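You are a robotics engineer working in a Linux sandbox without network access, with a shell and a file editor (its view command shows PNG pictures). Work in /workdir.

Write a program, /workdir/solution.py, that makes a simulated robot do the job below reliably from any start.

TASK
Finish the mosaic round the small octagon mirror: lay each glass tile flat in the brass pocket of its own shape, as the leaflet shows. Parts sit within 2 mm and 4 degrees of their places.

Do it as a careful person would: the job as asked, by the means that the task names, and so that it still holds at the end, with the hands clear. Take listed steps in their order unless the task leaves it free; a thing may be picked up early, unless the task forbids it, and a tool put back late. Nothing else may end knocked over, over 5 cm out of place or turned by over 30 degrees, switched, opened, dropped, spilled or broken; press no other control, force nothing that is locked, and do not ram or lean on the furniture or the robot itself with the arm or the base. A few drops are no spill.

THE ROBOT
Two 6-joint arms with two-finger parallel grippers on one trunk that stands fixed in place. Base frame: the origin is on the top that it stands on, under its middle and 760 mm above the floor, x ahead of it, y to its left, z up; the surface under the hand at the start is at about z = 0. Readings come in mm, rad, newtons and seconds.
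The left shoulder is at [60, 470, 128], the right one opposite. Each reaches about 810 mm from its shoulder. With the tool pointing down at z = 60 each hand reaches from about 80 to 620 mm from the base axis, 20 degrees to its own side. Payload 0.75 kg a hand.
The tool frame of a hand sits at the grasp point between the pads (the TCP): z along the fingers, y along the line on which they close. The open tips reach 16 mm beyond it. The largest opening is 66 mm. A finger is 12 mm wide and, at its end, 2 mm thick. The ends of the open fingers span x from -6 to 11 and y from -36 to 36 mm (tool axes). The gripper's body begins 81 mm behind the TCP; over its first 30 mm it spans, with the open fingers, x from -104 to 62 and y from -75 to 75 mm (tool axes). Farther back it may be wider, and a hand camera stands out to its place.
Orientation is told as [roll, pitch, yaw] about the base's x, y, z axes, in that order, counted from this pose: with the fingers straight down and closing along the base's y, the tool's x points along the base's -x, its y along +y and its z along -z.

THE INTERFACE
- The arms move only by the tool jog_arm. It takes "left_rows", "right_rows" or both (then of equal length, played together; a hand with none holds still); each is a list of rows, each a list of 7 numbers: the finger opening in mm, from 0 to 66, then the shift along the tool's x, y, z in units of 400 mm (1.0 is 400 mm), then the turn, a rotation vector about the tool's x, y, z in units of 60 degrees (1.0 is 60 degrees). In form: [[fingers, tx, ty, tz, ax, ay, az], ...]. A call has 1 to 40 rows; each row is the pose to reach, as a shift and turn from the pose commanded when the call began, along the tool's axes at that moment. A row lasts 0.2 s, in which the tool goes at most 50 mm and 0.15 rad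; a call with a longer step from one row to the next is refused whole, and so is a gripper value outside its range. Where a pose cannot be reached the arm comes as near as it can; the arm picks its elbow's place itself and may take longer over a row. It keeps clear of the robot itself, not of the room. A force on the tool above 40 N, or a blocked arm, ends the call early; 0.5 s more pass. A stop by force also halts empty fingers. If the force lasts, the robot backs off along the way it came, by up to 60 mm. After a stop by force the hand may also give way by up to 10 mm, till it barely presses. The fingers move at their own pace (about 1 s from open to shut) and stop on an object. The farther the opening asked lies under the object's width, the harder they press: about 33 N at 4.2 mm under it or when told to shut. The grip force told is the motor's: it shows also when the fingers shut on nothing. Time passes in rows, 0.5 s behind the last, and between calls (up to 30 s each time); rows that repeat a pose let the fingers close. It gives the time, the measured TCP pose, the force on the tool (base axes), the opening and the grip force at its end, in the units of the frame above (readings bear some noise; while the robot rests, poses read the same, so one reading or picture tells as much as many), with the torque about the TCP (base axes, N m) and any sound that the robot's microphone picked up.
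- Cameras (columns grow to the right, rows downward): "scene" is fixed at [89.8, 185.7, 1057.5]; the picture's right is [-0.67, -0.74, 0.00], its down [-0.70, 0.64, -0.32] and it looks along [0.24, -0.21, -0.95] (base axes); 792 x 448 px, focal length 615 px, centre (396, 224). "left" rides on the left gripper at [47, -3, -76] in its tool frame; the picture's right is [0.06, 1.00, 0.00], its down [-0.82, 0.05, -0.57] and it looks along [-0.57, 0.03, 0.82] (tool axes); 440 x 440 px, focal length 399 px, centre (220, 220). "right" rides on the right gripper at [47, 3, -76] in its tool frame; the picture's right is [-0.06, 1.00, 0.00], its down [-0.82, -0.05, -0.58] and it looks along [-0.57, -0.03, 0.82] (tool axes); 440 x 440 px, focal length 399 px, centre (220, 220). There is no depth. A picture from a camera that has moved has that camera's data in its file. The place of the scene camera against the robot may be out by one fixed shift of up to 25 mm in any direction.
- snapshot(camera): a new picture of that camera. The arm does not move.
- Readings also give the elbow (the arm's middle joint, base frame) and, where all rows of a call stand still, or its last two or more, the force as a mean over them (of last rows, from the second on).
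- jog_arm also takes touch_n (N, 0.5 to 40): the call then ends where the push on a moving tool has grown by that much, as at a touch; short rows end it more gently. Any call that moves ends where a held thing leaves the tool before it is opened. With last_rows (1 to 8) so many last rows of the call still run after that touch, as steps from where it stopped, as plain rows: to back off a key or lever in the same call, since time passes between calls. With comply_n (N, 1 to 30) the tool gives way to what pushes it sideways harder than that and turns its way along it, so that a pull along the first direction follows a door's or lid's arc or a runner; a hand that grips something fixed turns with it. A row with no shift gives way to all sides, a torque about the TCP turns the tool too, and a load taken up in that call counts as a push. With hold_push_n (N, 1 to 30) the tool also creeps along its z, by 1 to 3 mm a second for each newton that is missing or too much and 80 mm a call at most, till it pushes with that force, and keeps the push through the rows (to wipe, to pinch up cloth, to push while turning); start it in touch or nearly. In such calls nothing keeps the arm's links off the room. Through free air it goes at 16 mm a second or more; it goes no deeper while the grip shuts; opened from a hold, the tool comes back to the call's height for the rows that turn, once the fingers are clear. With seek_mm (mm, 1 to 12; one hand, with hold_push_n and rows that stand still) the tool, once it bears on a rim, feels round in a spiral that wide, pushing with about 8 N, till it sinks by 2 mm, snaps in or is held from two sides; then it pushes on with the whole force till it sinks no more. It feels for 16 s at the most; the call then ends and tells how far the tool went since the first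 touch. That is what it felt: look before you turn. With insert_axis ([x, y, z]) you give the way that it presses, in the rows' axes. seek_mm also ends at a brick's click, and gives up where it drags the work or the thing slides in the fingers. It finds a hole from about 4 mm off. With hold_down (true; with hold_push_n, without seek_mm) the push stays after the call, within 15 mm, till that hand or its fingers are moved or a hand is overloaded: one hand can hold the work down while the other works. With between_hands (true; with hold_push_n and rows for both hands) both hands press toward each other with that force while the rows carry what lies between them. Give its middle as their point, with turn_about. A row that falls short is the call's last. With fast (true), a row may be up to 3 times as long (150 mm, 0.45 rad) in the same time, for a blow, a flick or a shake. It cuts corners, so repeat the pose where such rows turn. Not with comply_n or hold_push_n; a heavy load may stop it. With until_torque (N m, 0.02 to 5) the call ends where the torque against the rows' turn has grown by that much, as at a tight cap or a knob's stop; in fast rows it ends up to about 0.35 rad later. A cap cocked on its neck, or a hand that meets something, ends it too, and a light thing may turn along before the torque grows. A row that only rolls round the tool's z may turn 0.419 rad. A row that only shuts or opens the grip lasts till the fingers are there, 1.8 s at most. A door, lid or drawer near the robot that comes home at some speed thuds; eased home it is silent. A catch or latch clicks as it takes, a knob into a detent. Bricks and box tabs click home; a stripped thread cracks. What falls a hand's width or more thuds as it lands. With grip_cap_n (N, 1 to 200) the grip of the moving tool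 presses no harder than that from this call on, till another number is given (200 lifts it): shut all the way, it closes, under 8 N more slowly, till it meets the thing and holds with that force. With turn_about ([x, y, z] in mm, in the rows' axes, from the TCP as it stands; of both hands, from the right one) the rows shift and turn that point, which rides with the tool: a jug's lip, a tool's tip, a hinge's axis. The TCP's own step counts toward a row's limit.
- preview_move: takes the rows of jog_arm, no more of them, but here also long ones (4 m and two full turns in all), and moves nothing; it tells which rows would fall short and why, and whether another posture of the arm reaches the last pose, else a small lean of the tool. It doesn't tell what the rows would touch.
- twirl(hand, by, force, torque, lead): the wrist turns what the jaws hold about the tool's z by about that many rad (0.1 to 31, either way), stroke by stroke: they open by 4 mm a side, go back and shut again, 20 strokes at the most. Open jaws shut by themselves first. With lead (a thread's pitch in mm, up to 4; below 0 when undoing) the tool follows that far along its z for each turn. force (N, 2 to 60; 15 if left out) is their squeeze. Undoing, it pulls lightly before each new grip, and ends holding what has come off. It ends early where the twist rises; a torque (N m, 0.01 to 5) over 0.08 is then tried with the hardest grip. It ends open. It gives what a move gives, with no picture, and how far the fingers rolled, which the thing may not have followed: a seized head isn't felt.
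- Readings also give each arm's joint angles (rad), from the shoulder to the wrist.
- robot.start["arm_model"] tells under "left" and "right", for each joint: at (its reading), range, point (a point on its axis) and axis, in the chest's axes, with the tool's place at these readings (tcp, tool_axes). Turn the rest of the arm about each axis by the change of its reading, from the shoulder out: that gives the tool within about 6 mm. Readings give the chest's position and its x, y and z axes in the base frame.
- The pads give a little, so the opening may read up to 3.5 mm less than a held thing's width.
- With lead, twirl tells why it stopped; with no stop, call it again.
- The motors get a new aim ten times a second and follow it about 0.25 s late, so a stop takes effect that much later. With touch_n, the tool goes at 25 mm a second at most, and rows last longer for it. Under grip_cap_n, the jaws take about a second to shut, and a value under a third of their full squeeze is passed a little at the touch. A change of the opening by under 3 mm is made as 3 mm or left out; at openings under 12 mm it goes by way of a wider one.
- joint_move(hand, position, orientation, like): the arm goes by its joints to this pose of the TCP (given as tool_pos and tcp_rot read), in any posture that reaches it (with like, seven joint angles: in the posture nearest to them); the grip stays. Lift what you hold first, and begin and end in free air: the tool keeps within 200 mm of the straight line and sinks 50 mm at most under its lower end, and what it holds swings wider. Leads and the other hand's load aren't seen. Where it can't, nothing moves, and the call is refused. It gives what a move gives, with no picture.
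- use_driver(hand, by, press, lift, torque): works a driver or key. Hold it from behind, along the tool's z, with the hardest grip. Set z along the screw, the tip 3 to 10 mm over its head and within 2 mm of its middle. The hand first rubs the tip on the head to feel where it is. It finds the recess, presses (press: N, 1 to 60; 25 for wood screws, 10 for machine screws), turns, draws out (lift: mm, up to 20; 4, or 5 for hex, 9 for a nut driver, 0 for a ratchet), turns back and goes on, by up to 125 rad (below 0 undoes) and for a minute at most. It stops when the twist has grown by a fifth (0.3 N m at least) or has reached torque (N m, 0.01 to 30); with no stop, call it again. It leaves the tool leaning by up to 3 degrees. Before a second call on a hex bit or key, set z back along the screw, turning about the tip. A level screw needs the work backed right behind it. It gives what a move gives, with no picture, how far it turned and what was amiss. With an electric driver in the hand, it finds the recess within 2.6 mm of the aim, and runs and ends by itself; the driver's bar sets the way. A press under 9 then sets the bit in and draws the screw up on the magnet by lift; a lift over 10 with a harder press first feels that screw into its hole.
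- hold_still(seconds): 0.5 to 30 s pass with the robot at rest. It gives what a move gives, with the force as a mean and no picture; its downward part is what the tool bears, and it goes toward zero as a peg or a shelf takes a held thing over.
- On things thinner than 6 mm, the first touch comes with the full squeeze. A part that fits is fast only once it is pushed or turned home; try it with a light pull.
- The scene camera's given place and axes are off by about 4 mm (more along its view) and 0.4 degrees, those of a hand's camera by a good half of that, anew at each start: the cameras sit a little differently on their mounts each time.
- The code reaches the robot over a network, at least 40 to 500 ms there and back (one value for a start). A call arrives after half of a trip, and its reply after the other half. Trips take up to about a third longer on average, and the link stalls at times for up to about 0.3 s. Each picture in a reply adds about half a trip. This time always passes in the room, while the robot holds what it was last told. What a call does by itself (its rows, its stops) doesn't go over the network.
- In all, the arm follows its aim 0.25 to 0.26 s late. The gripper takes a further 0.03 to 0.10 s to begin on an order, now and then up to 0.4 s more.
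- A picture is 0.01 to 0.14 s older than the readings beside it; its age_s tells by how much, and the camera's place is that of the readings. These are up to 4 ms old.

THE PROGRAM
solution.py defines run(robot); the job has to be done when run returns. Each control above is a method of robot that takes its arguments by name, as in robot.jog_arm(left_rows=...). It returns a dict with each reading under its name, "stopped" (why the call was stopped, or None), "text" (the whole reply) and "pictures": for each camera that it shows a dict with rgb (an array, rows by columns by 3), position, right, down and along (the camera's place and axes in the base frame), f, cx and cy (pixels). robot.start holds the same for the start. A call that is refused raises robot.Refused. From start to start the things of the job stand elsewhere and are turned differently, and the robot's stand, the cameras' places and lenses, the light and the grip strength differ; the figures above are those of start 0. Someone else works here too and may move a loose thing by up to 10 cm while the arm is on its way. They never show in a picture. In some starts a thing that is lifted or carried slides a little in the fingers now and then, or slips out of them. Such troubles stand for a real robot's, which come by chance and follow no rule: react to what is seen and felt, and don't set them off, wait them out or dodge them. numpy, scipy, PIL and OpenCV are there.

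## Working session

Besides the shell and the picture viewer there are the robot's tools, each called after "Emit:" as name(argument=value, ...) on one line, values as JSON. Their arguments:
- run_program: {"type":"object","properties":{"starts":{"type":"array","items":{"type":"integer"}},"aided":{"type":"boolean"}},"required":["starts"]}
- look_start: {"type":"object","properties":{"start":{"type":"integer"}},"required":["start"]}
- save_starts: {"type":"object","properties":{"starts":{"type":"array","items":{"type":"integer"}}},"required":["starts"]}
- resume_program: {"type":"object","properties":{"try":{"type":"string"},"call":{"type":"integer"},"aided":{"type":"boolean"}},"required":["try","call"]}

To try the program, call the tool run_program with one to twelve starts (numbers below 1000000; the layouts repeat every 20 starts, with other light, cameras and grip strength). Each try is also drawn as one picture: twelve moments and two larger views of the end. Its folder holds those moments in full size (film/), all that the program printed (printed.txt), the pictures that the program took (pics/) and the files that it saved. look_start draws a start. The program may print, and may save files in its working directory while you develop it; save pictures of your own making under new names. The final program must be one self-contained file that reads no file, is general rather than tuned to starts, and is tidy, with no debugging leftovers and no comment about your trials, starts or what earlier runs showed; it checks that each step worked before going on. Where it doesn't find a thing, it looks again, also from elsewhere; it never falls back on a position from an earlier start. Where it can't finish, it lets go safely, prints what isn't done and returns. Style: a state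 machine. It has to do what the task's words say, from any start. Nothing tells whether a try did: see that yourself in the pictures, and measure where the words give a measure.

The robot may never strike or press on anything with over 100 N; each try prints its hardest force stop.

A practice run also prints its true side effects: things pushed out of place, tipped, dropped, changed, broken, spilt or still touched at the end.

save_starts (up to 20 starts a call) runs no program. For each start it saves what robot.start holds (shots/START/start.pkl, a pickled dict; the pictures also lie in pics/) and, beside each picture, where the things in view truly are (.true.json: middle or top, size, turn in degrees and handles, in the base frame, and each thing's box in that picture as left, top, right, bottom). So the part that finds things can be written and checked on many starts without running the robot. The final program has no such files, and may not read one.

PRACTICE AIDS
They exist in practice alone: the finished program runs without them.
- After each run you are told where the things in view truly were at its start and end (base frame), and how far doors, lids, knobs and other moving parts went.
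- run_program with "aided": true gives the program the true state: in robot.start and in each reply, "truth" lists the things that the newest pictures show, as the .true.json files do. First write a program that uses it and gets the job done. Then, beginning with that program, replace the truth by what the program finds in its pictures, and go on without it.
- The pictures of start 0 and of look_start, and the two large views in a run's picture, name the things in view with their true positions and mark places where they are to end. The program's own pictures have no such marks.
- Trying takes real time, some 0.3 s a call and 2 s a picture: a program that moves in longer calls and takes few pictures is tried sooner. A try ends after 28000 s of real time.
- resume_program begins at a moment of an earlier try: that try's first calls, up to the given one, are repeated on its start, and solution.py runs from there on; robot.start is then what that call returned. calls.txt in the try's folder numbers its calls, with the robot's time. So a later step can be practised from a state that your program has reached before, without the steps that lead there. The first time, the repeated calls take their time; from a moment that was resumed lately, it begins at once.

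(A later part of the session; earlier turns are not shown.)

```bash
cd /workdir && cat src/e_room.py src/f_plan.py
```

```text
# ---------------------------------------------------------------- room to move

# Points on the outside of the gripper's body and of its camera bracket.
GRIPPER = np.array([(x, side * y, z) for side in (-1, 1) for z in (-81, -120, -160) for x, y in
                    ((35, 75), (0, 75), (-35, 75), (-70, 30), (-106, 25), (62, 15), (48, 45))]
                   + [(x, side * 60, -35) for side in (-1, 1) for x in (-15, 20)])
# Points on a finger from its tip to its root, with y counted from its pad.
FINGER_SKIN = np.array([np.add(tip, share * np.subtract(root, tip)) for tip, root in (
    ((-2, 0, 16), (-22, 0, -43)), ((3, 0, 16), (-2, 0, -40)), ((8, 0, 16), (18, 0, -35)),
    ((-2, 2, 16), (-22, 45, -50)), ((3, 2, 16), (-2, 35, -42)), ((8, 2, 16), (18, 26, -35)))
    for share in (0, 0.07, 0.15, 0.25, 0.4, 0.6, 1)])
LEAFLET_LEAN = 30 * DEG
MAP_CORNER = np.array([-50, -750])
MAP_SIZE = (1500, 850)
MAP_CELL = 5
HOME_AHEAD = 310.0


def cells(points):
    """Column and row of points in a map with one cell to the mm."""
    places = (points[..., :2] - MAP_CORNER).round()
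    return places.clip(0, np.flip(MAP_SIZE) - 1).astype(np.int32)


def under(chart, points):
    """A map's values under these points."""
    column, row = np.moveaxis(cells(points), -1, 0)
    return chart[row, column]


def largest_patch(mask, radius):
    """The outline of the largest patch in a coarse map, without its narrow parts."""
    mask = cv2.morphologyEx(mask.astype(np.uint8), cv2.MORPH_OPEN, disc(radius))
    contours = cv2.findContours(mask, cv2.RETR_EXTERNAL, cv2.CHAIN_APPROX_NONE)[0]
    contour = max(contours, key=cv2.contourArea, default=np.zeros((0, 1, 2)))
    return ((contour[:, 0] + 0.5) * MAP_CELL + MAP_CORNER).astype(np.float32)


def ground_plan(views):
    """The colours of the table as seen from above, in a coarse map; black where unseen."""
    rows, columns = np.indices(np.array(MAP_SIZE) // MAP_CELL)
    places = np.dstack([(np.dstack([columns, rows]) + 0.5) * MAP_CELL + MAP_CORNER,
                        np.full(rows.shape, BOARD_HEIGHT / 2)])
    total, weight = np.zeros(places.shape), np.full(rows.shape, 1e-30)
    for view in views:
        pixels = view.project(places)
        steepness = unit(view.camera[:3, 3] - places)[..., 2] ** 30 * view.shows(pixels)
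        total += sample(cv2.blur(view.balanced(), (5, 5)), pixels) * steepness[..., None]
        weight += steepness
    return (total / weight[..., None]).astype(np.float32)


class Room:
    """Where the frame, the tiles, the board, the leaflet and the robot's posts are."""

    def __init__(self, arms, tiles):
        self.posts = [(np.zeros(2), 35.0)] + [(arm.shoulder[:2], 60.0) for arm in arms]
        self.tiles = tiles
        self.frame = None
        self.board = None
        self.leaflet = None
        self.clutter = np.zeros(MAP_SIZE, np.uint8)

    def set_frame(self, place):
        self.frame = pose([*place[:2, 3], BOARD_HEIGHT + FRAME_HEIGHT], Z * yaw_of(place))
        for tile in self.tiles:
            if tile.seated:
                tile.pose = self.seat(tile)

    def seat(self, tile):
        return self.frame @ tile.seat

    def placings(self, without=None):
        return [(tile, tile.pose) for tile in self.tiles if tile.pose is not None and tile is not without]

    def map_out(self, views):
        """Tell board, leaflet and bare table apart by colour; false if the board is missing."""
        plan = ground_plan(views)
        _, saturation, value = cv2.split(cv2.cvtColor(plan, cv2.COLOR_RGB2HSV))
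        red, green, blue = cv2.split(plan / (value[..., None] + 0.01))
        grey = (abs(red - green) < 0.06) & (saturation < 0.15) & (value > 0.4) & (value < 1.25)
        board = largest_patch(grey, 3)
        if len(board) < 200:
            return False
        self.board = np.c_[cv2.boxPoints(cv2.minAreaRect(board)), np.full(4, BOARD_HEIGHT)]
        wood = (red - green > 0.04) & (green > blue) & (saturation < 0.4) & (value > 0.55)
        other = cv2.medianBlur((~wood & ~grey).astype(np.uint8), 5)
        self.clutter = cv2.fillPoly(cv2.resize(other, MAP_SIZE[::-1]), [cells(self.board)], 0)
        printed = other & ((blue - green > 0.02) | (green - red > 0.2)) & (value > 0.7)
        cv2.fillPoly(printed, [cells(self.board) // MAP_CELL], 0)
        paper = largest_patch(cv2.morphologyEx(cv2.medianBlur(printed, 3), cv2.MORPH_CLOSE, disc(3)), 1)
        if len(paper) > 100:
            back = max(unit(np.diff(edges_of(self.board), axis=1)[:, 0]), key=lambda way: way[0])
            axes = turned(Z * np.arctan2(back[1], back[0]))
            x, y = (paper @ axes[:2, :2]).T
            foot = np.percentile(x, 3) - MAP_CELL / 2
            span = y[x < foot + 80]
            self.leaflet = (axes @ pose([foot, (span.min() + span.max()) / 2, 0]),
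                            np.ptp(span) / 2 + MAP_CELL)
        return True

    def heights(self, without=None):
        """A map of how high the known things stand, with a margin round them."""
        faces = [self.board, apply(self.frame, octagon(FRAME_APOTHEM)),
                 apply(self.frame @ pose(HANGER), octagon(8))]
        for tile, place in self.placings(without):
            faces += np.split(apply(place, tile.corners), 2)
        heights = np.zeros(MAP_SIZE, np.float32)
        for face in sorted(faces, key=lambda face: face[:, 2].max()):
            cv2.fillPoly(heights, [cells(face)], face[:, 2].max())
        return cv2.dilate(heights, disc(2))

    def ceiling(self, without=None):
        """The height above which things can be carried anywhere."""
        tops = [apply(place, tile.top)[:, 2].max() for tile, place in self.placings(without)]
        return max([BOARD_HEIGHT + FRAME_HEIGHT + THICKNESS - POCKET_DEPTH, *tops]) + 13

    def clearance(self, tool):
        """The gap between the gripper's body and the nearest tall thing."""
        points = apply(tool, GRIPPER)
        gaps = [norm(points[:, :2] - foot, axis=1).min() - radius for foot, radius in self.posts]
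        if self.leaflet is not None:
            foot, half_width = self.leaflet
            x, y, z = apply(inv(foot), points).T
            before = z * np.sin(LEAFLET_LEAN) - x * np.cos(LEAFLET_LEAN)
            gaps.append(np.maximum(before, abs(y) - half_width).min())
        return min(gaps)

    def strain(self, arm, tool):
        """How awkward a pose is for an arm; infinite if it is out of the question."""
        spare, gap = arm.spare(tool), self.clearance(tool)
        if spare < 0.02 or gap < 12:
            return np.inf
        return (4 * max(0.4 - spare, 0) + max(40 - gap, 0) / 10
                + 3 * under(self.clutter, apply(tool, GRIPPER)).mean())

    def viewpoint(self, arm, point, distance, yaw=None, pitch=15 * DEG):
        """A free pose of the tool from which its camera sees a point between the fingers."""
        target = apply(arm.mount, unit(np.array([0, -0.12, 1])) * distance)
        twist = arm.joints[5]
        options = []
        for turn, lean, roll in itertools.product(range(0, 360, 15), (-15, 0, 15, 28), (-12, 0, 12)):
            tool = (pose(point, Z * turn * DEG) @ turned(np.array([roll, lean, 0]) * DEG)
                    @ DOWNWARD @ pose(-target))
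            swing = arm.joints_for(tool)[5] - twist if yaw is None else 3 * wrapped(turn * DEG - yaw)
            options.append((0.2 * abs(swing) + abs(lean * DEG - pitch) + abs(roll) * DEG
                            + under(self.clutter, apply(tool, GRIPPER)).mean(), tool))
        for _, tool in sorted(options, key=lambda option: option[0]):
            if arm.spare(tool) > 0.1 and self.clearance(tool) > 30 and tool[2, 3] > 75:
                return tool
        return None

    def route(self, arm, start, goal):
        """Waypoints to a goal, drawn towards open space as far as the way needs."""
        hub = np.array([HOME_AHEAD, 0.55 * arm.shoulder[1], 170])
        needed = min(self.clearance(start) - 3, self.clearance(goal) - 3, 25)
        spare = min(arm.spare(start), arm.spare(goal), 0.05) - 0.05
        for share in (0, 0.25, 0.5, 1):
            stops = [pose(share * (hub - end[:3, 3])) @ end for end in (start, goal) if share] + [goal]
            way = [tool for leg in zip([start] + stops, stops) for tool in arm.line(*leg)]
            if all(self.clearance(tool) > needed and arm.spare(tool) > spare for tool in way):
                break
        return stops


# ---------------------------------------------------------------- planning

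GRIP_DEPTH = 6.5
WIDE, NARROW = 58.0, 50.0
HOVER = 24.0


@dataclass
class Grasp:
    """A way to pick a tile up; hold is the tile's pose in the tool's axes."""
    cost: float
    arm: Arm
    tool: np.ndarray
    hold: np.ndarray
    opening: float


def hand_points(tool, opening):
    finger = FINGER_SKIN + Y * opening / 2
    return apply(tool, np.concatenate([finger, finger * (1, -1, 1), GRIPPER]))


def hand_gap(heights, tool, opening):
    """How far the hand stays above what lies under it."""
    points = hand_points(tool, opening)
    return (points[:, 2] - under(heights, points)).min()


def ways_to_hold(tile):
    """Holds by the parallel edges, with costs: upright, deep, central and in view is best."""
    for grip, flip, pitch, depth in itertools.product(
            tile.grips, (0, np.pi), np.arange(-40, 41, 10) * DEG, (GRIP_DEPTH, 4.5)):
        tips = grip @ pose(-Z * (depth - 2.5 * abs(pitch)), Z * flip) @ turned(Y * pitch)
        hold = inv(tips @ DOWNWARD @ pose(-FINGERTIPS))
        yield (5 * abs(pitch) + 2 * (GRIP_DEPTH - depth) + norm(grip[:2, 3]) / 10
               + apply(hold, tile.top)[:, 0].max() / 30), hold


def laying_cost(room, heights, arm, place, hold):
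    """How awkward it is to lay a held tile down at a place."""
    tool = place @ inv(hold)
    cost = max(room.strain(arm, tool), room.strain(arm, raised(tool, HOVER)))
    return cost if cost == np.inf or hand_gap(heights, tool, NARROW) > -1.5 else np.inf


def plan_grasp(room, arms, tile):
    """The best grasp, if possible one with which the tile can go straight into its pocket."""
    heights = room.heights(without=tile)
    options = []
    for arm, (cost, hold) in itertools.product(arms, ways_to_hold(tile)):
        cost += min(laying_cost(room, heights, arm, room.seat(tile), hold), 12)
        for roll in (0, -7 * DEG, 7 * DEG):
            tool = tile.pose @ inv(hold) @ turned(X * roll, FINGERTIPS)
            strain = max(room.strain(arm, tool), room.strain(arm, raised(tool, 45)))
            for opening in (WIDE, NARROW):
                if strain < np.inf and (gap := hand_gap(heights, tool, opening)) > -2.5:
                    options.append(Grasp(cost + strain + 40 * abs(roll) + (WIDE - opening) / 4
                                         + 3 * max(0.5 - gap, 0), arm, tool, hold, opening))
    return min(options, key=lambda grasp: grasp.cost, default=None)


def plan_relay(room, arms, arm, tile, hold):
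    """A free, level place to put a held tile down, from which it can be taken to its pocket."""
    heights = room.heights(without=tile)
    onward = sorted(((cost + laying_cost(room, heights, other, room.seat(tile), way), other, way)
                     for other in arms for cost, way in ways_to_hold(tile)), key=lambda way: way[0])[:4]
    footprint = np.array([heading(angle) * radius for angle in np.arange(0, 360, 15) * DEG
                          for radius in np.linspace(0, norm(tile.top, axis=1).max() + 10, 5)])
    options = []
    for spot in np.array(list(itertools.product(range(90, 500, 15), range(-240, 241, 30), [0]))):
        ground = under(heights, spot + footprint)
        if np.ptp(ground) > 1 or ground.max() > BOARD_HEIGHT or under(room.clutter, spot + footprint).any():
            continue
        for yaw in np.arange(0, 360, 20) * DEG:
            place = pose(spot + Z * (ground.max() + THICKNESS), Z * yaw)
            if (first := laying_cost(room, heights, arm, place, hold)) < np.inf:
                second = min(cost + laying_cost(room, heights, other, place, way) for cost, other, way in onward)
                options.append((first + min(second, 50), place))
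    return min(options, key=lambda option: option[0], default=(None, None))[1]
```

```bash
cd /workdir && cat src/g_job.py; cat dev/rec.py dev/sum.py dev/load.py
```

```text
# ---------------------------------------------------------------- the state machine

# Points of the table that each hand looks at, with y counted towards its own side.
SWEEP = ((480, 440), (480, 290), (480, 140), (470, 0), (320, 0), (150, 0),
         (160, 150), (320, 150), (320, 290), (180, 300), (300, 440))
# Views of the frame for calibration: yaw from the arm's line, distance, pitch.
CALIBRATION = ((-130, 210, 0), (-85, 240, 28), (-40, 200, 0), (0, 260, 15),
               (40, 190, 28), (85, 240, 0), (130, 200, 15))
SURE = 0.7
MAX_SURVEYS = 3
MAX_ATTEMPTS = 9
MAX_REFINDS = 6
MAX_REVIEWS = 3


class State(enum.Enum):
    """Each state is carried out by the method of Job that has its name."""
    SURVEY = enum.auto()
    CALIBRATE = enum.auto()
    CHOOSE = enum.auto()
    LOCATE = enum.auto()
    SEARCH = enum.auto()
    GRASP = enum.auto()
    LIFT = enum.auto()
    RELAY = enum.auto()
    ALIGN = enum.auto()
    INSERT = enum.auto()
    INSPECT = enum.auto()
    RECOVER = enum.auto()
    REFIND = enum.auto()
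    REVIEW = enum.auto()
    FINISH = enum.auto()


class Job:
    """The job's states. One arm works at a time while the other stays parked."""

    def __init__(self, robot):
        self.arms = [Arm(robot, side) for side in ("left", "right")]
        self.tiles = [Tile(number) for number in LEAFLET_ORDER]
        self.room = Room(self.arms, self.tiles)
        self.arm = self.arms[-1]
        self.tile = None
        self.hold = None
        self.origin = None
        self.views = []
        self.surveys = 0
        self.refinds = 0
        self.reviews = 0

    def run(self):
        state = State.SURVEY
        while state is not State.FINISH:
            try:
                state = getattr(self, state.name.lower())()
            except Interrupted as trouble:
                print(f"Stopped in {state.name}: {trouble}")
                state = State.RECOVER
        self.finish()

    # ------------------------------------------------------------ moving and looking

    def lifted(self, tool):
        """This pose, raised till the fingers and their load are above everything."""
        points = hand_points(tool, self.arm.width)
        if self.hold is not None:
            points = np.concatenate([points, apply(tool @ self.hold, self.tile.corners)])
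        ceiling = self.room.ceiling(without=None if self.hold is None else self.tile)
        return raised(tool, max(ceiling - points[:, 2].min(), 0))

    def travel(self, goal):
        """Go up, over and down to a pose."""
        arm = self.arm
        start, end = self.lifted(arm.tool), self.lifted(goal)
        if start[2, 3] > arm.tool[2, 3] + 3:
            arm.move(start, shift=15)
        arm.renew_aim()
        direct = end[2, 3] < goal[2, 3] + 3
        arm.move(*self.room.route(arm, arm.tool, goal if direct else end))
        if not direct:
            arm.move(goal, shift=12)

    def park(self):
        self.travel(pose([HOME_AHEAD, 0.8 * self.arm.shoulder[1], 170]) @ DOWNWARD)

    def use(self, arm):
        if arm is not self.arm:
            self.park()
            self.arm = arm

    def use_nearest(self, point):
        self.use(min(self.arms, key=lambda arm: norm(arm.shoulder - point) - 60 * (arm is self.arm)))

    def let_go(self):
        """Open the fingers a little and draw them up off the tile."""
        self.tile.pose = self.arm.tool @ self.hold
        self.hold = None
        self.arm.grip(NARROW)
        self.arm.move(raised(self.arm.tool, HOVER), shift=10)

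    def put_down(self, place):
        self.travel(self.lifted(place @ inv(self.hold)))
        self.check_hold()
        self.arm.move(place @ inv(self.hold), shift=7)
        self.let_go()

    def look_at(self, point, distance, yaw=None, pitch=15 * DEG):
        """A list with a view of the point, or an empty one if the hand cannot get one."""
        tool = self.room.viewpoint(self.arm, point, distance, yaw, pitch)
        if tool is None:
            return []
        if self.hold is None:
            self.arm.opening = OPEN
        self.travel(tool)
        return [self.arm.look()]

    def look_round(self, point, distance, turns, pitch):
        """Views of a point from several sides, in degrees from the hand's present yaw."""
        self.use_nearest(point)
        yaw = yaw_of(self.arm.tool @ DOWNWARD)
        outward = np.arctan2(*(point - self.arm.shoulder)[1::-1])
        way = 1 if wrapped(outward - yaw) > 0 else -1
        return [view for turn in turns
                for view in self.look_at(point, distance, yaw + way * turn * DEG, pitch * DEG)]

    def sweep(self, distance):
        """Views of the whole work place."""
        views = []
        for arm in self.arms:
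            self.use(arm)
            for x, y in SWEEP:
                point = np.array([x, y * np.sign(arm.shoulder[1]), BOARD_HEIGHT + THICKNESS])
                views += self.look_at(point, distance)
        return views

    def spot(self, tile, views):
        """Update a tile's pose from the views; false if they do not show it."""
        twins = [(other, place) for other, place in self.room.placings(without=tile)
                 if other.colour == tile.colour and other.seated]
        fit = find_tile(tile, views, twins)
        if fit.share > SURE:
            tile.pose = fit.pose
        return fit.share > SURE

    def spot_loose_tiles(self, views):
        for tile in self.tiles:
            if not tile.seated and not self.spot(tile, views):
                tile.pose = None

    def weigh_frame(self, views):
        """Fit the frame near its known pose; gives the pose, the hits and the edges in view."""
        return fit_frame(views, self.room.frame, (2, 2, 0.02, 0.01, 0.01, 1), (10, 6, 3, 2.5),
                         self.room.placings())

    def track_frame(self, views):
        """Update the frame's pose from the views; false if they do not bear it out."""
        place, hits, edges = self.weigh_frame(views)
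        found = hits > max(40, 0.5 * edges)
        if found:
            self.room.set_frame(place)
        return found

    def check_hold(self):
        """Measure the tile in the hand; gives the view, or None if it is not as expected."""
        view = self.arm.look()
        fit = fit_in_hand(self.tile, view, self.hold)
        if fit.share > 0.5:
            self.hold = fit.pose
        self.tile.pose = view.tool @ self.hold
        return view if fit.share > 0.5 and self.arm.grips_tile else None

    def is_seated(self, tile, views):
        """Measure a tile at its pocket, and tell whether it lies flat in it."""
        fit = fit_in_pocket(tile, views, self.room.seat(tile))
        beside, above = misplacement(tile, fit.pose, self.room.seat(tile))
        return fit.share > 0.55 and beside < 1.8 and above < 1.8

    # ------------------------------------------------------------ the states

    def survey(self):
        """Look over the work place and find the frame."""
        self.surveys += 1
        if self.surveys > MAX_SURVEYS:
            print("The mirror could not be found and measured.")
            return State.FINISH
        self.views = self.sweep(280 + 20 * self.surveys)
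        spotted = [(*spot_frame(view, np.arange(0, 360, 3) * DEG), view) for view in self.views]
        for _, guess, view in sorted(spotted, key=lambda entry: -entry[0])[:6]:
            if (place := measure_frame(view, guess)) is not None:
                self.room.set_frame(place)
                return State.CALIBRATE
        return State.SURVEY

    def calibrate(self):
        """Calibrate both arms on the frame, then map the room and the tiles."""
        room, sightings = self.room, []
        yaws = yaw_of(room.frame) + np.arange(-14, 15, 2) * DEG
        for arm in reversed(self.arms):
            self.use(arm)
            outward = np.arctan2(*(room.frame[:3, 3] - arm.shoulder)[1::-1])
            for turn, distance, pitch in CALIBRATION:
                for view in self.look_at(room.frame[:3, 3], distance, outward + turn * DEG, pitch * DEG):
                    place = measure_frame(view, spot_frame(view, yaws, (0.94, 1, 1.06))[1])
                    if place is not None:
                        sightings.append((view, inv(view.camera) @ place))
            if sum(view.arm is arm for view, _ in sightings) < 5:
                return State.SURVEY
        frame, error = calibrate(self.arms, sightings)
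        room.set_frame(frame)
        self.views += [view for view, _ in sightings]
        for view in self.views:
            view.locate()
        for arm in self.arms:
            arm.board_colour = board_colour([view for view in self.views if view.arm is arm], frame)
        if error > 1.0 or not room.map_out(self.views):
            return State.SURVEY
        self.spot_loose_tiles(self.views[:-len(sightings)])
        return State.CHOOSE

    def choose(self):
        """Take the first tile in the leaflet's order that is still to be laid."""
        for self.tile in self.tiles:
            if not self.tile.seated and self.tile.attempts < MAX_ATTEMPTS:
                self.tile.attempts += 1
                return State.SEARCH if self.tile.pose is None else State.LOCATE
        return State.REVIEW

    def locate(self):
        """Measure the tile from two sides, or else look for it round its last place."""
        tile = self.tile
        point = np.r_[tile.pose[:2, 3], min(tile.pose[2, 3], BOARD_HEIGHT + FRAME_HEIGHT + THICKNESS)]
        if self.spot(tile, self.look_round(point, 210, (0, 80), 5)):
            beside, above = misplacement(tile, tile.pose, self.room.seat(tile))
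            return State.INSPECT if beside < 1.8 and above < 1.5 else State.GRASP
        if self.spot(tile, self.look_round(point, 330, (0, 70, 140), 22)):
            return State.CHOOSE
        return State.SEARCH

    def search(self):
        """Look over the whole work place for a tile that is missing."""
        self.spot_loose_tiles(self.sweep(250 + 10 * self.tile.attempts))
        if self.tile.pose is None:
            self.tile.attempts += 3
        return State.CHOOSE

    def grasp(self):
        """Go over the tile, see that it is still there, and close the fingers on it."""
        tile = self.tile
        plan = plan_grasp(self.room, self.arms, tile)
        if plan is None:
            tile.attempts += 3
            return State.CHOOSE
        self.use(plan.arm)
        arm, above = self.arm, pose(tile.pose[:3, 2] * 18)
        arm.opening = plan.opening
        self.travel(above @ plan.tool)
        fit = fit_tile(tile, [Appearance(arm.look(), tile.colour)], tile.pose,
                       near(tile.pose, (2, 2, 0.3, 0.3, 0.3, 2)), (14, 8, 4, 3, 2.5))
        if fit.share < 0.55:
            return State.CHOOSE
        tool = fit.pose @ inv(tile.pose) @ plan.tool
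        tile.pose = self.origin = fit.pose
        arm.settle(above @ tool, 2.0)
        arm.move(tool, shift=8)
        arm.settle(tool, 1.2)
        miss = (inv(arm.tool) @ tool)[:3, 3]
        if norm(miss) < 3.5:
            arm.grip(SHUT)
        if not arm.grips_tile:
            return State.RECOVER
        self.hold = pose(miss * (1, 0, 1)) @ plan.hold
        return State.LIFT

    def lift(self):
        """Lift the tile, measure it in the hand, and see whether this hand can lay it."""
        self.arm.move(self.lifted(self.arm.tool), shift=12)
        seat, heights = self.room.seat(self.tile), self.room.heights(without=self.tile)
        if (self.check_hold() and self.tile.attempts <= MAX_ATTEMPTS
                and laying_cost(self.room, heights, self.arm, seat, self.hold) < np.inf):
            return State.ALIGN
        return State.RELAY if self.arm.grips_tile else State.RECOVER

    def relay(self):
        """Put the tile down where it can be taken again with the other hand or another grip."""
        place = plan_relay(self.room, self.arms, self.arm, self.tile, self.hold)
        self.put_down(self.origin if place is None else place)
        return State.CHOOSE

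    def align(self):
        """Carry the tile over its pocket; see that it is still held and the frame still there."""
        self.travel(raised(self.room.seat(self.tile) @ inv(self.hold), HOVER))
        view = self.check_hold()
        if view is None:
            return State.RECOVER
        _, hits, edges = self.weigh_frame([view])
        if edges > 20 and hits < 0.2 * edges:
            self.put_down(self.origin)
            return State.REFIND
        self.arm.move(raised(self.room.seat(self.tile) @ inv(self.hold), POCKET_DEPTH + 4), shift=7)
        self.check_hold()
        return State.INSERT

    def insert(self):
        """Lower the tile into its pocket, circling lightly if it comes to rest on the rim."""
        arm, seat = self.arm, self.room.seat(self.tile)
        goal = raised(seat @ inv(self.hold), -0.7)
        entry = raised(goal, POCKET_DEPTH + 2.7)
        arm.settle(entry, 0.6)
        arm.follow(arm.line(entry, goal, 2))
        for radius in (1.3, 2.2):
            self.check_hold()
            if misplacement(self.tile, self.tile.pose, seat)[1] < 1.8:
                break
            arm.follow([pose(heading(angle) * radius) @ goal for angle in np.arange(0, 451, 30) * DEG] + [goal])
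        self.let_go()
        return State.INSPECT

    def inspect(self):
        """See from three sides whether the tile lies flat in its pocket."""
        tile = self.tile
        views = self.look_round(self.room.seat(tile)[:3, 3], 170, (0, 75, 150), 0)
        if not self.track_frame(views):
            return State.REFIND
        tile.seated = self.is_seated(tile, views)
        tile.pose = self.room.seat(tile)
        return State.CHOOSE

    def recover(self):
        """After a stop or a failed grip, go on with the tile or let go and look for it anew."""
        arm = self.arm
        if self.tile is None:
            return State.SURVEY
        self.tile.attempts += 1
        if self.tile.attempts > 2 * MAX_ATTEMPTS:
            return State.FINISH
        if self.hold is not None:
            arm.grip(SHUT)
            if arm.grips_tile:
                return State.LIFT
            self.tile.pose, self.hold = arm.tool @ self.hold, None
        else:
            arm.grip(max(arm.opening, NARROW))
        arm.move(self.lifted(raised(arm.tool, HOVER)), shift=10)
        return State.CHOOSE

    def refind(self):
        """Find the frame anew; the seated tiles' colours tell which way round it lies."""
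        self.refinds += 1
        room, last = self.room, self.room.frame
        views = self.look_round(last[:3, 3], 340, (0, 60, 120), 15)
        options = []
        for view, side in itertools.product(views, range(8)):
            room.set_frame(spot_frame(view, (45 * side + np.arange(0, 45, 3)) * DEG)[1])
            place, hits, edges = self.weigh_frame(views)
            shares = [fit_in_pocket(tile, views, place @ tile.seat).share for tile in self.tiles if tile.seated]
            options.append((hits / (edges + 40) + sum(shares), place))
        room.set_frame(max(options, key=lambda option: option[0], default=(0, last))[1])
        if not self.track_frame(views):
            room.set_frame(last)
        return State.CHOOSE if self.refinds < MAX_REFINDS else State.FINISH

    def review(self):
        """Look at the whole mosaic again, and go back to any tile that is out of place."""
        self.reviews += 1
        views = self.look_round(self.room.frame[:3, 3], 290, (0, 50, 100, 150), 5)
        if not self.track_frame(views):
            return State.REFIND
        loose = [tile for tile in self.tiles if tile.seated and not self.is_seated(tile, views)]
        for tile in loose:
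            tile.seated = False
        return State.CHOOSE if loose and self.reviews < MAX_REVIEWS else State.FINISH

    def finish(self):
        """Put down what is held, park the hands and tell how it went."""
        try:
            if self.hold is not None:
                self.relay()
            self.park()
        except Interrupted as trouble:
            print(f"The {self.arm.side} hand could not be parked: {trouble}")
        missing = [tile.name for tile in self.tiles if not tile.seated]
        print(f"Not laid: {', '.join(missing)}." if missing else "All tiles lie in their pockets.")


def run(robot):
    Job(robot).run()


# ---- practice-only recording
import sys, pickle, time, traceback
REC = []
LOG = open('log.txt', 'w')
np.set_printoptions(precision=1, suppress=True, linewidth=200)
def log(*a):
    print(*[round(float(x), 2) if isinstance(x, (float, np.floating)) else x for x in a], file=LOG, flush=True)
def pd(M): return None if M is None else parts(M) / [1, 1, 1, DEG, DEG, DEG]
def note(tag, **kw):
    REC.append((tag, kw))
_look = Arm.look
_count = [0]
def _rec_look(self):
    reply = {}
    snap = self.robot.snapshot
    class P:
        Refused = self.robot.Refused
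        def snapshot(_, **kw):
            reply.update(snap(**kw)); return reply
    real = self.robot; self.robot = P()
    try: view = _look(self)
    finally: self.robot = real
    view.index = _count[0]; _count[0] += 1; view.truth = reply.get('truth')
    note('view', index=view.index, side=self.side, picture={k: v for k, v in reply['pictures'][self.side].items() if k != 'rgb'},
         width=self.width, truth=view.truth, offsets=self.offsets.copy(), mount=self.mount.copy(), footing=self.footing.copy())
    return view
Arm.look = _rec_look
_follow = Arm.follow
def _rec_follow(self, poses, learning=0.0):
    q0 = self.joints
    if len(poses) > 12 and sys._getframe(1).f_code.co_name == 'insert': log('  wiggle')
    _follow(self, poses, learning)
    if sys._getframe(1).f_code.co_name == 'insert' or sys._getframe(2).f_code.co_name == 'insert': log('  miss', (self.tool - poses[-1])[:3, 3], self.force)
    note('follow', side=self.side, goal=poses[-1], tool=self.tool, q0=q0, qg=self.joints_for(poses[-1]), q=self.joints, n=len(poses), learning=learning, trim=self.trim.copy(), aim=self.inverse(self.aim), before=self.joints_for(poses[-2]) if len(poses) > 1 else q0, known=self.aim_known, caller=sys._getframe(1).f_code.co_name, force=self.force)
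Arm.follow = _rec_follow
_read = Arm.read
def _rec_read(self, reply):
    _read(self, reply); self.force = reply[self.side + '_contact_force']; self.time = reply['time']
    odd = {k: v for k, v in reply.items() if not any(s in k for s in ('tool_pos', 'tcp_rot', 'force', 'moment', 'grip_width', 'joint angles', 'elbow', 'chest', 'allow a turn')) and k not in ('text', 'time', 'truth', 'pictures', 'arm_model') and v}
    if odd: log('   odd', reply['time'], odd)
Arm.read = _rec_read
def _truth(tile, views):
    for v in views[::-1]:
        for t in v.truth or []:
            if t['name'].startswith(tile.colour + ' glass') and abs(np.array(t['size'][:2]) - np.ptp(tile.top, axis=0)[1::-1]).max() < 1.5:
                return t['centre'], t['yaw'], t['tilt']
def _wrap_state(name):
    f = getattr(Job, name)
    def g(self):
        log(name.upper(), self.tile and self.tile.number, self.arm.side, 't', self.arm.time, 'v', _count[0])
        out = f(self)
        if name == 'calibrate':
            note('calibrated', frame=self.room.frame, arms={a.side: (a.offsets, a.mount, a.footing) for a in self.arms}, colours={a.side: a.board_colour for a in self.arms})
            log('  frame', pd(self.room.frame), 'board', None if self.room.board is None else self.room.board[:, :2].ravel(), 'leaflet', self.room.leaflet and (pd(self.room.leaflet[0]), float(self.room.leaflet[1])))
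        return out
    setattr(Job, name, g)
for _s in State: _wrap_state(_s.name.lower())
def _wrap(name, after):
    f = globals()[name]
    def g(*a, **k):
        out = f(*a, **k); after(out, *a, **k); return out
    globals()[name] = g
def _a(out, tile, views, *rest):
    log('  find', tile.number, out.share, pd(out.pose), _truth(tile, views)); note('find', k=tile.number, views=[v.index for v in views], pose=out.pose, share=out.share, prior=tile.pose)
_wrap('find_tile', _a)
def _a(out, tile, view, hold):
    log('  hand', out.share, pd(pose(-FINGERTIPS) @ out.pose @ inv(hold) @ pose(FINGERTIPS)), 'w', view.width, 'F', view.arm.force, 'off', pd(inv(JOB[0].room.seat(tile)) @ view.tool @ out.pose))
    note('hand', k=tile.number, index=view.index, hold=hold, pose=out.pose, share=out.share)
_wrap('fit_in_hand', _a)
def _a(out, tile, views, seat):
    log('  pocket', tile.number, out.share, pd(inv(seat) @ out.pose), np.array(misplacement(tile, out.pose, seat)), _truth(tile, views))
    note('pocket', k=tile.number, views=[v.index for v in views], seat=seat, pose=out.pose, share=out.share, truth=_truth(tile, views))
_wrap('fit_in_pocket', _a)
def _a(out, views, guess, sigmas, reaches, placings=()):
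    if sigmas[0] < 10:
        log('  frame', pd(inv(guess) @ out[0])[[0, 1, 5]], int(out[1]), out[2]); note('frame', views=[v.index for v in views], guess=guess, out=out, placings=[(t.number, p) for t, p in placings])
_wrap('fit_frame', _a)
_wrap('plan_grasp', lambda g, *a: log('  plan', *((g.cost, g.arm.side, pd(g.tool @ DOWNWARD), 'pitch', tilt_of(g.hold) / DEG, g.opening) if g else [None])))
_wrap('plan_relay', lambda p, *a: log('  relay', pd(p)))
_wrap('calibrate', lambda o, arms, s: log('  cal', o[1], len(s)))
_wrap('fit_tile', lambda o, tile, seen, guess, *a: sys._getframe(2).f_code.co_name == 'grasp' and log('  there', o.share, pd(inv(guess) @ o.pose)))
JOB = []
_init = Job.__init__
def _job_init(self, robot): JOB.append(self); _init(self, robot)
Job.__init__ = _job_init
_run = run
def run(robot):
    note('start', start={k: ({c: {a: b for a, b in p.items() if a != 'rgb'} for c, p in v.items()} if k == 'pictures' else v) for k, v in robot.start.items()})
    try: _run(robot)
    except Exception: print(traceback.format_exc())
    pickle.dump(REC, open('rec.pkl', 'wb'))
    print('cpu', round(time.process_time()))
import sys,re,glob,collections
for d in sorted(sum([glob.glob('/workdir/runs/'+p+'*') for p in sys.argv[1:]],[])):
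    L=open(d+'/log.txt').read().split('\n'); seq=collections.OrderedDict(); cur=None
    ab=dict(LOCATE='l',SEARCH='S',GRASP='g',LIFT='',RELAY='R',ALIGN='',INSERT='i',INSPECT='.',RECOVER='!',REFIND='F',REVIEW='V',SURVEY='Y')
    out=''; st=''
    for l in L:
        w=l.split()
        if w and w[0].isupper() and not l.startswith(' '):
            st=w[0]
            if st in ab:
                if w[1]!=cur and st not in('REVIEW',): cur=w[1]; out+=' '+cur+':'
                out+=ab[st]
        elif w and w[0]=='wiggle': out+='~'
    print(d.split('/')[-1],out.replace(' None:',''))
import sys,glob,pickle,re,types,os
import numpy as np, cv2
np.set_printoptions(precision=2,suppress=True,linewidth=200)
S=types.ModuleType('S'); sys.modules['S']=S
src=''.join(open(f).read() for f in sorted(glob.glob('/workdir/src/*.py')))
open('/tmp/S.py','w').write(src)
exec(compile(src,'/tmp/S.py','exec'),S.__dict__)
from S import *
TILES=[Tile(k) for k in range(11)]
def which(t):
    for tile in TILES:
        if t['name'].startswith(tile.colour+' glass') and abs(np.array(t['size'][:2])-np.ptp(tile.top,axis=0)[1::-1]).max()<1.5: return tile.number
def tpose(t):
    tile=TILES[which(t)]
    return pose([*t['centre'][:2],t['foot_top_z'][1] if t['tilt']==0 else t['centre'][2]+6.5],Z*(t['yaw']+90)*DEG)@pose(-(tile.top.max(0)+tile.top.min(0))/2)
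def fpose(t): return pose([*t['centre'][:2],27.5],Z*(t['yaw']+90)*DEG)@pose([-8,0,0])
def pd(M): return parts(M)/[1,1,1,DEG,DEG,DEG]
class Run:
    def __init__(s,name):
        s.name=name; s.dir='/workdir/runs/'+name; s.rec=pickle.load(open(s.dir+'/rec.pkl','rb'))
        class R: start=s.rec[0][1]['start']
        s.arms={h:Arm(R,h) for h in ('left','right')}
        s.files=sorted([f for f in glob.glob(s.dir+'/pics/*.png') if not os.path.basename(f).startswith('000_')],key=lambda f:int(os.path.basename(f).split('_')[0]))
        s.meta=s.get('view'); s.cal=(s.get('calibrated') or [None])[0]
        if s.cal and 'colours' in s.cal:
            for a in s.arms.values(): a.board_colour=s.cal['colours'][a.side]
        elif s.cal:
            vs=[s.view(e['index']) for e in s.get('cal')]
            for a in s.arms.values(): a.board_colour=board_colour([v for v in vs if v.arm is a],s.cal['frame'])
    def get(s,*tags): return [dict(k,tag=t) for t,k in s.rec if t in tags]
    def view(s,i):
        m=s.meta[i]; a=s.arms[m['side']]
        a.offsets,a.mount,a.footing=(*s.cal['arms'][m['side']],np.eye(4))[:3] if s.cal else (np.zeros(6),a.told_mount,np.eye(4))
        a.told=camera_pose(m['picture'])@inv(a.told_mount); a.width=m['width']
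        assert m['side'] in s.files[i]
        v=View(a,dict(m['picture'],rgb=cv2.imread(s.files[i])[:,:,::-1])); v.index=i; v.truth=m['truth']
        v.tiles={which(t):t for t in (m['truth'] or []) if 'glass tile' in t['name']}
        v.frame=next((fpose(t) for t in (m['truth'] or []) if 'octagon' in t['name']),None)
        return v
def sheet(ims,name,cols=4,scale=1):
    ims=list(ims); ims+=[ims[0]*0]*(-len(ims)%cols)
    im=np.vstack([np.hstack(ims[i:i+cols]) for i in range(0,len(ims),cols)])
    cv2.imwrite('/workdir/v/'+name+'.png',cv2.resize(im[:,:,::-1],None,fx=scale,fy=scale,interpolation=cv2.INTER_AREA if scale<1 else cv2.INTER_CUBIC))
def label(im,t):
    im=im.copy(); cv2.putText(im,str(t),(5,432),0,.55,(255,255,0),1,cv2.LINE_AA); return im

GOOD=['005_start%d'%n for n in (22,23,25,26,32,39)]
def gauge(r):
    if not hasattr(r,'g'): r.g=r.cal['frame']@inv(r.view(r.get('cal')[0]['index']).frame)
    return r.g
def overlay(v,tile,p,txt='',size=480,foot=True,m=None):
    px=v.project(apply(p,tile.corners)); lo,hi=px.min(0)-18,px.max(0)+18; c=(lo+hi)/2; s=size/(hi-lo).max()
    M=np.array([[s,0,size/2-s*c[0]],[0,s,size/2-s*c[1]]]); im=cv2.warpAffine(v.rgb,M,(size,size),flags=cv2.INTER_CUBIC)
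    f=lambda q:(q@M[:,:2].T+M[:,2]).round().astype(int)
    e=Appearance(v,tile.colour).match(tile,p,2.5,foot)
    if e:
        m=e[0]
        for q,w,mi in zip(f(v.project(apply(p,m.points))),m.weights,m.misses(p)): cv2.circle(im,tuple(map(int,q)),2,(0,255,255) if abs(mi)<1.2 and w>.1 else (255,0,0),-1)
    cv2.putText(im,str(txt),(5,size-8),0,.55,(255,255,0),1,cv2.LINE_AA); return im
```

```bash
cd /workdir && ls runs | tail -30; ls runs/007_start45; cat runs/007_start45/log.txt | head -150
```

```text
005_start22
005_start23
005_start25
005_start26
005_start32
005_start39
006_start40
006_start46
007_start41
007_start45
007_start46
007_start52
008_start40
calls.txt
film
film.png
log.txt
pics
printed.txt
rec.pkl
solution.py
SURVEY None right t 0.0 v 0
CALIBRATE None right t 58.4 v 22
  cal 0.19 14
  find 10 0.94 [ 240.4 -414.6   22.7    1.5    1.5 -140.5] ([253.0, -408.0, 16.0], 130.0, 0)
  find 9 0.97 [ 347.4  284.6   22.4   -0.3    0.5 -117.5] ([342.0, 289.0, 16.0], 153.0, 0)
  find 8 0.97 [ 394.1 -272.2   22.5   -0.8    1.1 -179.3] ([399.0, -270.0, 16.0], 91.0, 0)
  find 2 0.96 [471.2 272.9  22.4   1.2  -0.5  67.7] ([470.0, 278.0, 16.0], -22.0, 0)
  find 1 0.91 [ 150.1 -158.5   17.8    5.6   -6.8  -75.7] ([156.0, -162.0, 11.0], -165.0, 10)
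  find 0 0.97 [430.4  77.8  22.5  -0.1   0.1  25.1] ([430.0, 83.0, 16.0], -64.0, 0)
  find 5 0.98 [481.  -10.5  22.5   0.8   0.8  74.2] ([486.0, 0.0, 16.0], -15.0, 0)
  find 4 0.94 [ 361.3 -404.2   22.9   -0.8    2.2 -141.4] ([367.0, -401.0, 16.0], 129.0, 0)
  find 3 0.97 [ 310.8   94.2   22.3   -0.2    0.1 -151. ] ([317.0, 101.0, 16.0], 120.0, 0)
  find 7 0.9 [137.7  41.2  12.7  -1.9  -1.9  93.4] ([137.0, 39.0, 7.0], 4.0, 0)
  find 6 0.96 [ 478.1 -206.6   22.3   -0.5    1.3  -60.5] ([484.0, -202.0, 16.0], -150.0, 0)
  frame [ 325.3 -105.    27.5    0.     0.    -0.8] board [ 170.5 -512.2  508.6 -517.7  522.2  322.6  184.   328. ] leaflet (array([ 527.9, -112. ,    0. ,    0. ,    0. ,   -0.9]), 214.8920548272748)
CHOOSE None left t 112.3 v 36
LOCATE 10 left t 112.3 v 36
  find 10 0.93 [ 240.3 -414.6   21.6    0.5    1.3 -140.4] ([253.0, -408.0, 16.0], 130.0, 0)
GRASP 10 right t 147.1 v 38
  plan 2.12 right [ 240.7 -412.6   31.1    0.5   -1.2  129.6] pitch 0.0 58.0
  there 0.94 [-0.1 -0.5 -0.2 -0.1 -0.2  0.1]
LIFT 10 right t 155.6 v 39
  hand 0.91 [-0.3 -0.5  3.  -0.5  2.2 -0.2] w 41.6 F [0.9, 1.0, -6.8] off [-161.8 -296.6   26.8    1.9   -1.9 -139.5]
ALIGN 10 right t 157.4 v 40
  hand 0.87 [ 0.3 -0.1 -0.1  0.4 -0.8 -0.1] w 41.6 F [-9.0, -9.4, -2.2] off [ 0.7 -1.6 20.  -1.2  0.5  0. ]
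  frame [ 0.2  0.2 -0.1] 35 35
  hand 0.85 [-0.3 -0.2  0.7 -0.1 -0.9 -0.4] w 41.6 F [8.0, 7.0, 0.0] off [-0.3 -0.3  6.3 -0.9  0.1  0.4]
INSERT 10 right t 167.1 v 42
  miss [-1.  -0.3 -0.7] [0.4, 2.2, 5.2]
  hand 0.82 [ 0.  -0.  -0.1 -0.1 -0.9  0.1] w 41.6 F [0.4, 2.2, 5.2] off [-0.3 -1.2 -1.6 -1.1  0.1  0. ]
INSPECT 10 right t 172.4 v 43
  frame [ 0.1 -0.2 -0. ] 292 293
  pocket 10 0.8 [-0.2 -0.4  0.2  0.1  0.6 -0.7] [0.4 0.4] ([407.0, -114.0, 30.0], -91.0, 0)
CHOOSE 10 right t 180.8 v 46
LOCATE 9 right t 180.8 v 46
  find 9 0.95 [ 347.3  284.3   23.    -0.3    2.3 -117.3] ([342.0, 289.0, 16.0], 153.0, 0)
GRASP 9 left t 189.1 v 48
  plan 13.16 left [349.9 286.8  32.5   2.2  -0.6 107.7] pitch 0.0 58.0
  there 0.86 [-0.4  0.3 -0.9  0.3 -0.1 -0.1]
LIFT 9 left t 202.4 v 49
  hand 0.83 [ 0.1  0.7  0.4 -0.6  3.2 -0.4] w 41.4 F [-0.7, -0.5, -6.7] off [ -43.8  448.5   28.1   -1.4   -2.1 -115.9]
RELAY 9 left t 204.2 v 50
  relay [240.  30.  22.   0.   0. 160.]
  hand 0.84 [ 0.6 -0.4 -0.9 -0.3  0.3  0.1] w 41.4 F [-5.0, 12.0, -3.0] off [-148.2  191.5   25.7    0.5   -0.   160.7]
CHOOSE 9 left t 214.9 v 51
LOCATE 9 left t 214.9 v 51
  find 9 0.96 [239.1  30.3  22.8  -1.4  -2.3 159.7] ([240.0, 38.0, 16.0], 70.0, 0)
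GRASP 9 left t 221.6 v 53
  plan 1.23 right [ 237.4   25.9   32.1    2.1    1.5 -155.3] pitch 0.0 58.0
  there 0.8 [ 0.5  0.5 -0.9  0.  -0.2 -0.5]
LIFT 9 right t 244.0 v 54
  hand 0.92 [-0.3 -0.5  0.8  0.7 -1.7  0. ] w 41.4 F [0.2, 1.1, -5.9] off [-149.   192.6   25.2    1.4   -1.6  160.1]
ALIGN 9 right t 245.8 v 55
  hand 0.81 [-0.5 -0.1  0.1 -0.5  1.4  0.2] w 41.4 F [4.8, 4.6, -3.4] off [ 1.1  0.6 26.2 -0.5  1.3 -0.6]
  frame [-0.2 -0.   0. ] 28 32
  hand 0.84 [ 1.1 -0.3 -1.5 -0.3 -1.2 -0.5] w 41.4 F [2.4, 1.6, 3.0] off [-0.6 -1.   7.4  1.  -0.5  0.4]
INSERT 9 right t 253.5 v 57
  miss [-0.2  0.3 -1.3] [-7.3, -8.2, -1.6]
  miss [ 0.8 -0.4  0. ] [7.8, 8.0, -3.2]
  miss [ 0.7 -0.5  0.2] [4.2, 4.9, -3.3]
  miss [ 0.3 -0.2  1.2] [1.3, 1.1, 6.7]
  hand 0.85 [-0.8  0.2  1.3 -0.5 -1.   0.1] w 41.4 F [1.3, 1.1, 6.7] off [ 0.2  0.  -0.8  1.  -0.3 -0.2]
INSPECT 9 right t 261.7 v 58
  frame [ 0.1 -0.  -0.2] 210 232
  pocket 9 0.83 [ 0.2 -0.  -0.6  0.4  0.7 -0. ] [ 0.2 -0.2] ([392.0, -161.0, 30.0], -90.0, 0)
CHOOSE 9 right t 270.0 v 61
LOCATE 8 right t 270.0 v 61
  find 8 0.88 [ 393.7 -272.3   21.9   -2.     2.1 -179.8] ([399.0, -270.0, 16.0], 91.0, 0)
GRASP 8 right t 275.5 v 63
  plan 1.88 right [ 399.4 -272.3   31.3   -2.     2.1 -179.8] pitch 0.0 58.0
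  there 0.93 [ 0.3 -0.3 -0.8  0.6  0.4  0.5]
LIFT 8 right t 289.6 v 64
  hand 0.94 [-0.4 -0.5 -0.2 -0.8 -0.7  0.7] w 41.6 F [1.2, 0.1, -6.2] off [  48.7  -88.    27.5   -1.7   -0.5 -179.4]
ALIGN 8 right t 291.4 v 65
  hand 0.88 [-0.  -0.1 -0.2 -0.2  0.8 -0.1] w 41.6 F [-6.0, -6.5, -0.6] off [ 0.2 -1.1 23.8  0.1  0.9  0.4]
  frame [-0.  -0.1  0.1] 23 23
  hand 0.89 [ 0.2 -0.  -0.3  0.   0.4 -0.1] w 41.6 F [1.6, 0.2, 3.6] off [-0.1 -0.4  9.9 -0.1  0.4  0.1]
INSERT 8 right t 300.4 v 67
  miss [ 0.1 -0.7 -0.1] [2.2, 2.2, 3.7]
  miss [-0.1 -0.3  0.2] [-6.2, -6.5, -1.7]
  miss [0.3 0.  0.8] [1.0, 1.3, 3.2]
  hand 0.82 [-1.5  0.2  1.4  0.4  0.1  0.2] w 41.6 F [1.0, 1.3, 3.2] off [ 1.9  0.1 -1.4 -0.3  0.   0.1]
INSPECT 8 right t 307.5 v 68
  frame [-0.   0.1  0.1] 400 480
  pocket 8 0.82 [ 0.  -0.1  0.1 -0.3  0.2  0.1] [0.1 0.3] ([353.0, -176.0, 30.0], -90.0, 0)
CHOOSE 8 right t 315.8 v 71
LOCATE 2 right t 315.8 v 71
  find 2 0.94 [471.2 272.4  22.8   2.6  -0.9  67.6] ([470.0, 278.0, 16.0], -22.0, 0)
GRASP 2 left t 327.0 v 73
  plan 0.88 left [ 472.1  271.3   32.2    1.     2.9 -112.3] pitch 0.0 58.0
  there 0.9 [-0.1  0.2 -0.5 -0.   0.2 -0.6]
LIFT 2 left t 335.9 v 74
  hand 0.78 [ 0.1  0.5  0.5 -0.2  1.4  0.3] w 41.4 F [0.2, 0.5, -6.4] off [140.2 298.1  24.3   3.2  -2.   67.8]
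ALIGN 2 left t 337.7 v 75
  hand 0.74 [ 0.3  0.2 -0.4  0.  -1.   0.2] w 41.4 F [-10.1, 18.3, -3.5] off [-3.2  0.5 22.4  0.1  1.3 -0.4]
  frame [0.2 0.  0. ] 74 74
  hand 0.78 [-0.2  0.1  0.5  0.1 -1.   0.2] w 41.4 F [4.7, -7.4, 5.5] off [-2.7  0.3  4.   0.2  1.3 -0.1]
INSERT 2 left t 343.5 v 77
  miss [-1.9 -0.8 -2.9] [10.3, -19.6, 1.8]
  miss [-1.5 -0.8 -2.8] [8.9, -18.6, -1.0]
  miss [ 1.3 -0.1 -0. ] [9.3, -18.7, -0.8]
  miss [1.1 1.2 4.5] [4.6, -7.8, 12.8]
  hand 0.73 [-0.3 -0.2  0.   0.5 -2.2 -0.3] w 41.4 F [4.6, -7.8, 12.8] off [-0.1  2.1  4.   0.3  2.1  0.8]
  wiggle
  miss [ 0.1 -0.7  0.3] [-6.0, 9.9, -2.0]
  hand 0.71 [-0.1  0.   0.1  0.1 -0.1 -0. ] w 41.4 F [-6.0, 9.9, -2.0] off [-0.8  0.2 -0.5  0.2  2.1  0.1]
INSPECT 2 left t 356.8 v 79
  frame [-0.1 -0.   0.1] 550 554
  pocket 2 0.88 [-0.5  0.2  0.1  0.9  1.1  0.4] [0.5 0.7] ([326.0, -20.0, 30.0], -90.0, 0)
CHOOSE 2 left t 364.9 v 82
LOCATE 1 left t 364.9 v 82
  find 1 0.97 [ 149.7 -158.6   18.5    6.7   -9.2  -75.8] ([156.0, -162.0, 11.0], -165.0, 10)
GRASP 1 right t 375.9 v 84
  plan 1.86 right [ 143.6 -163.8   27.1   -5.8   -9.4   58.8] pitch 0.0 58.0
  there 0.96 [-0.8 -0.  -0.8 -0.2 -0.2  0. ]
LIFT 1 right t 385.6 v 85
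  hand 0.91 [-1.  -0.6 -0.3 -0.2 -0.6 -0.1] w 41.6 F [0.2, -0.5, -8.1] off [-216.9 -129.5   32.5    7.1   -8.9  -74.8]
ALIGN 1 right t 387.6 v 86
  hand 0.95 [ 0.3  0.1 -0.3 -0.5 -0.1 -0.3] w 41.6 F [-9.5, -12.8, -1.8] off [ 2.1 -3.3 20.4 -0.5  0.6  0.1]
  frame [-0.1 -0.   0.1] 23 24
  hand 0.95 [-0.1 -0.   0.1  0.  -0.  -0.1] w 41.6 F [3.2, 3.8, 1.8] off [ 0.2 -3.1  4.1 -0.4  0.4 -0.1]
INSERT 1 right t 392.8 v 88
  miss [ 0.3  0.1 -1. ] [-3.3, -6.3, -3.3]
  miss [ 0.2 -0.2 -2.4] [11.2, 15.3, 1.3]
  miss [-1.3 -1.1 -2.4] [6.9, 9.4, -1.8]
  miss [-0.6  0.9  0.6] [0.4, 2.3, 5.7]
  hand 0.85 [-0.   0.  -0.1 -0.2 -0.5  0.1] w 41.6 F [0.4, 2.3, 5.7] off [-0.8 -0.3 -0.4  0.5  0.4  0.3]
INSPECT 1 right t 401.5 v 89
  frame [-0.   0.1  0. ] 152 152
  pocket 1 0.89 [-0.5 -0.7  0.3 -0.1  0.2  0.4] [0.9 0.4] ([377.0, -29.0, 30.0], -90.0, 0)
CHOOSE 1 right t 409.8 v 92
LOCATE 0 right t 409.8 v 92
  find 0 0.94 [430.6  77.1  22.1   2.5  -0.3  25.8] ([430.0, 83.0, 16.0], -64.0, 0)
GRASP 0 left t 420.4 v 94
  plan 3.46 left [415.2  83.2  32.7  -1.  -19.1 -19.4] pitch 20.0 58.0
  there 0.0 [ 0.  0.  0. -0.  0.  0.]
CHOOSE 0 left t 425.5 v 95
LOCATE 0 left t 425.5 v 95
  find 0 0.95 [374.3 118.2  22.3   0.4  -1.3  22.5] ([374.0, 123.0, 16.0], -67.0, 0)
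GRASP 0 left t 432.6 v 97
  plan 3.48 left [359.  125.6  32.3  -3.1 -20.8 -22.5] pitch 20.0 58.0
  there 0.79 [ 1.  -0.1 -0.6 -0.3  0.5  0.3]
LIFT 0 left t 444.1 v 98
  hand 0.78 [-1.6  0.5  2.   0.4  0.6  0.2] w 41.4 F [0.5, -0.1, -7.9] off [-26.8 187.8  26.2  -0.1  -0.3  23.4]
ALIGN 0 left t 445.9 v 99
  hand 0.81 [ 0.5 -0.2 -0.9 -0.3  0.4  0. ] w 41.4 F [-9.5, 15.9, -2.4] off [-0.   0.2 20.6  0.7  0.   0.2]
  frame [0. 0. 0.] 0 0
  hand 0.81 [-0.  0. -0.  0.  0.  0.] w 41.4 F [4.2, -7.4, 1.8] off [-0.6 -0.   9.2  0.2  0.  -0.3]
INSERT 0 left t 450.4 v 101
  miss [ 0.5 -1.1  0.9] [3.4, -4.5, 7.0]
```

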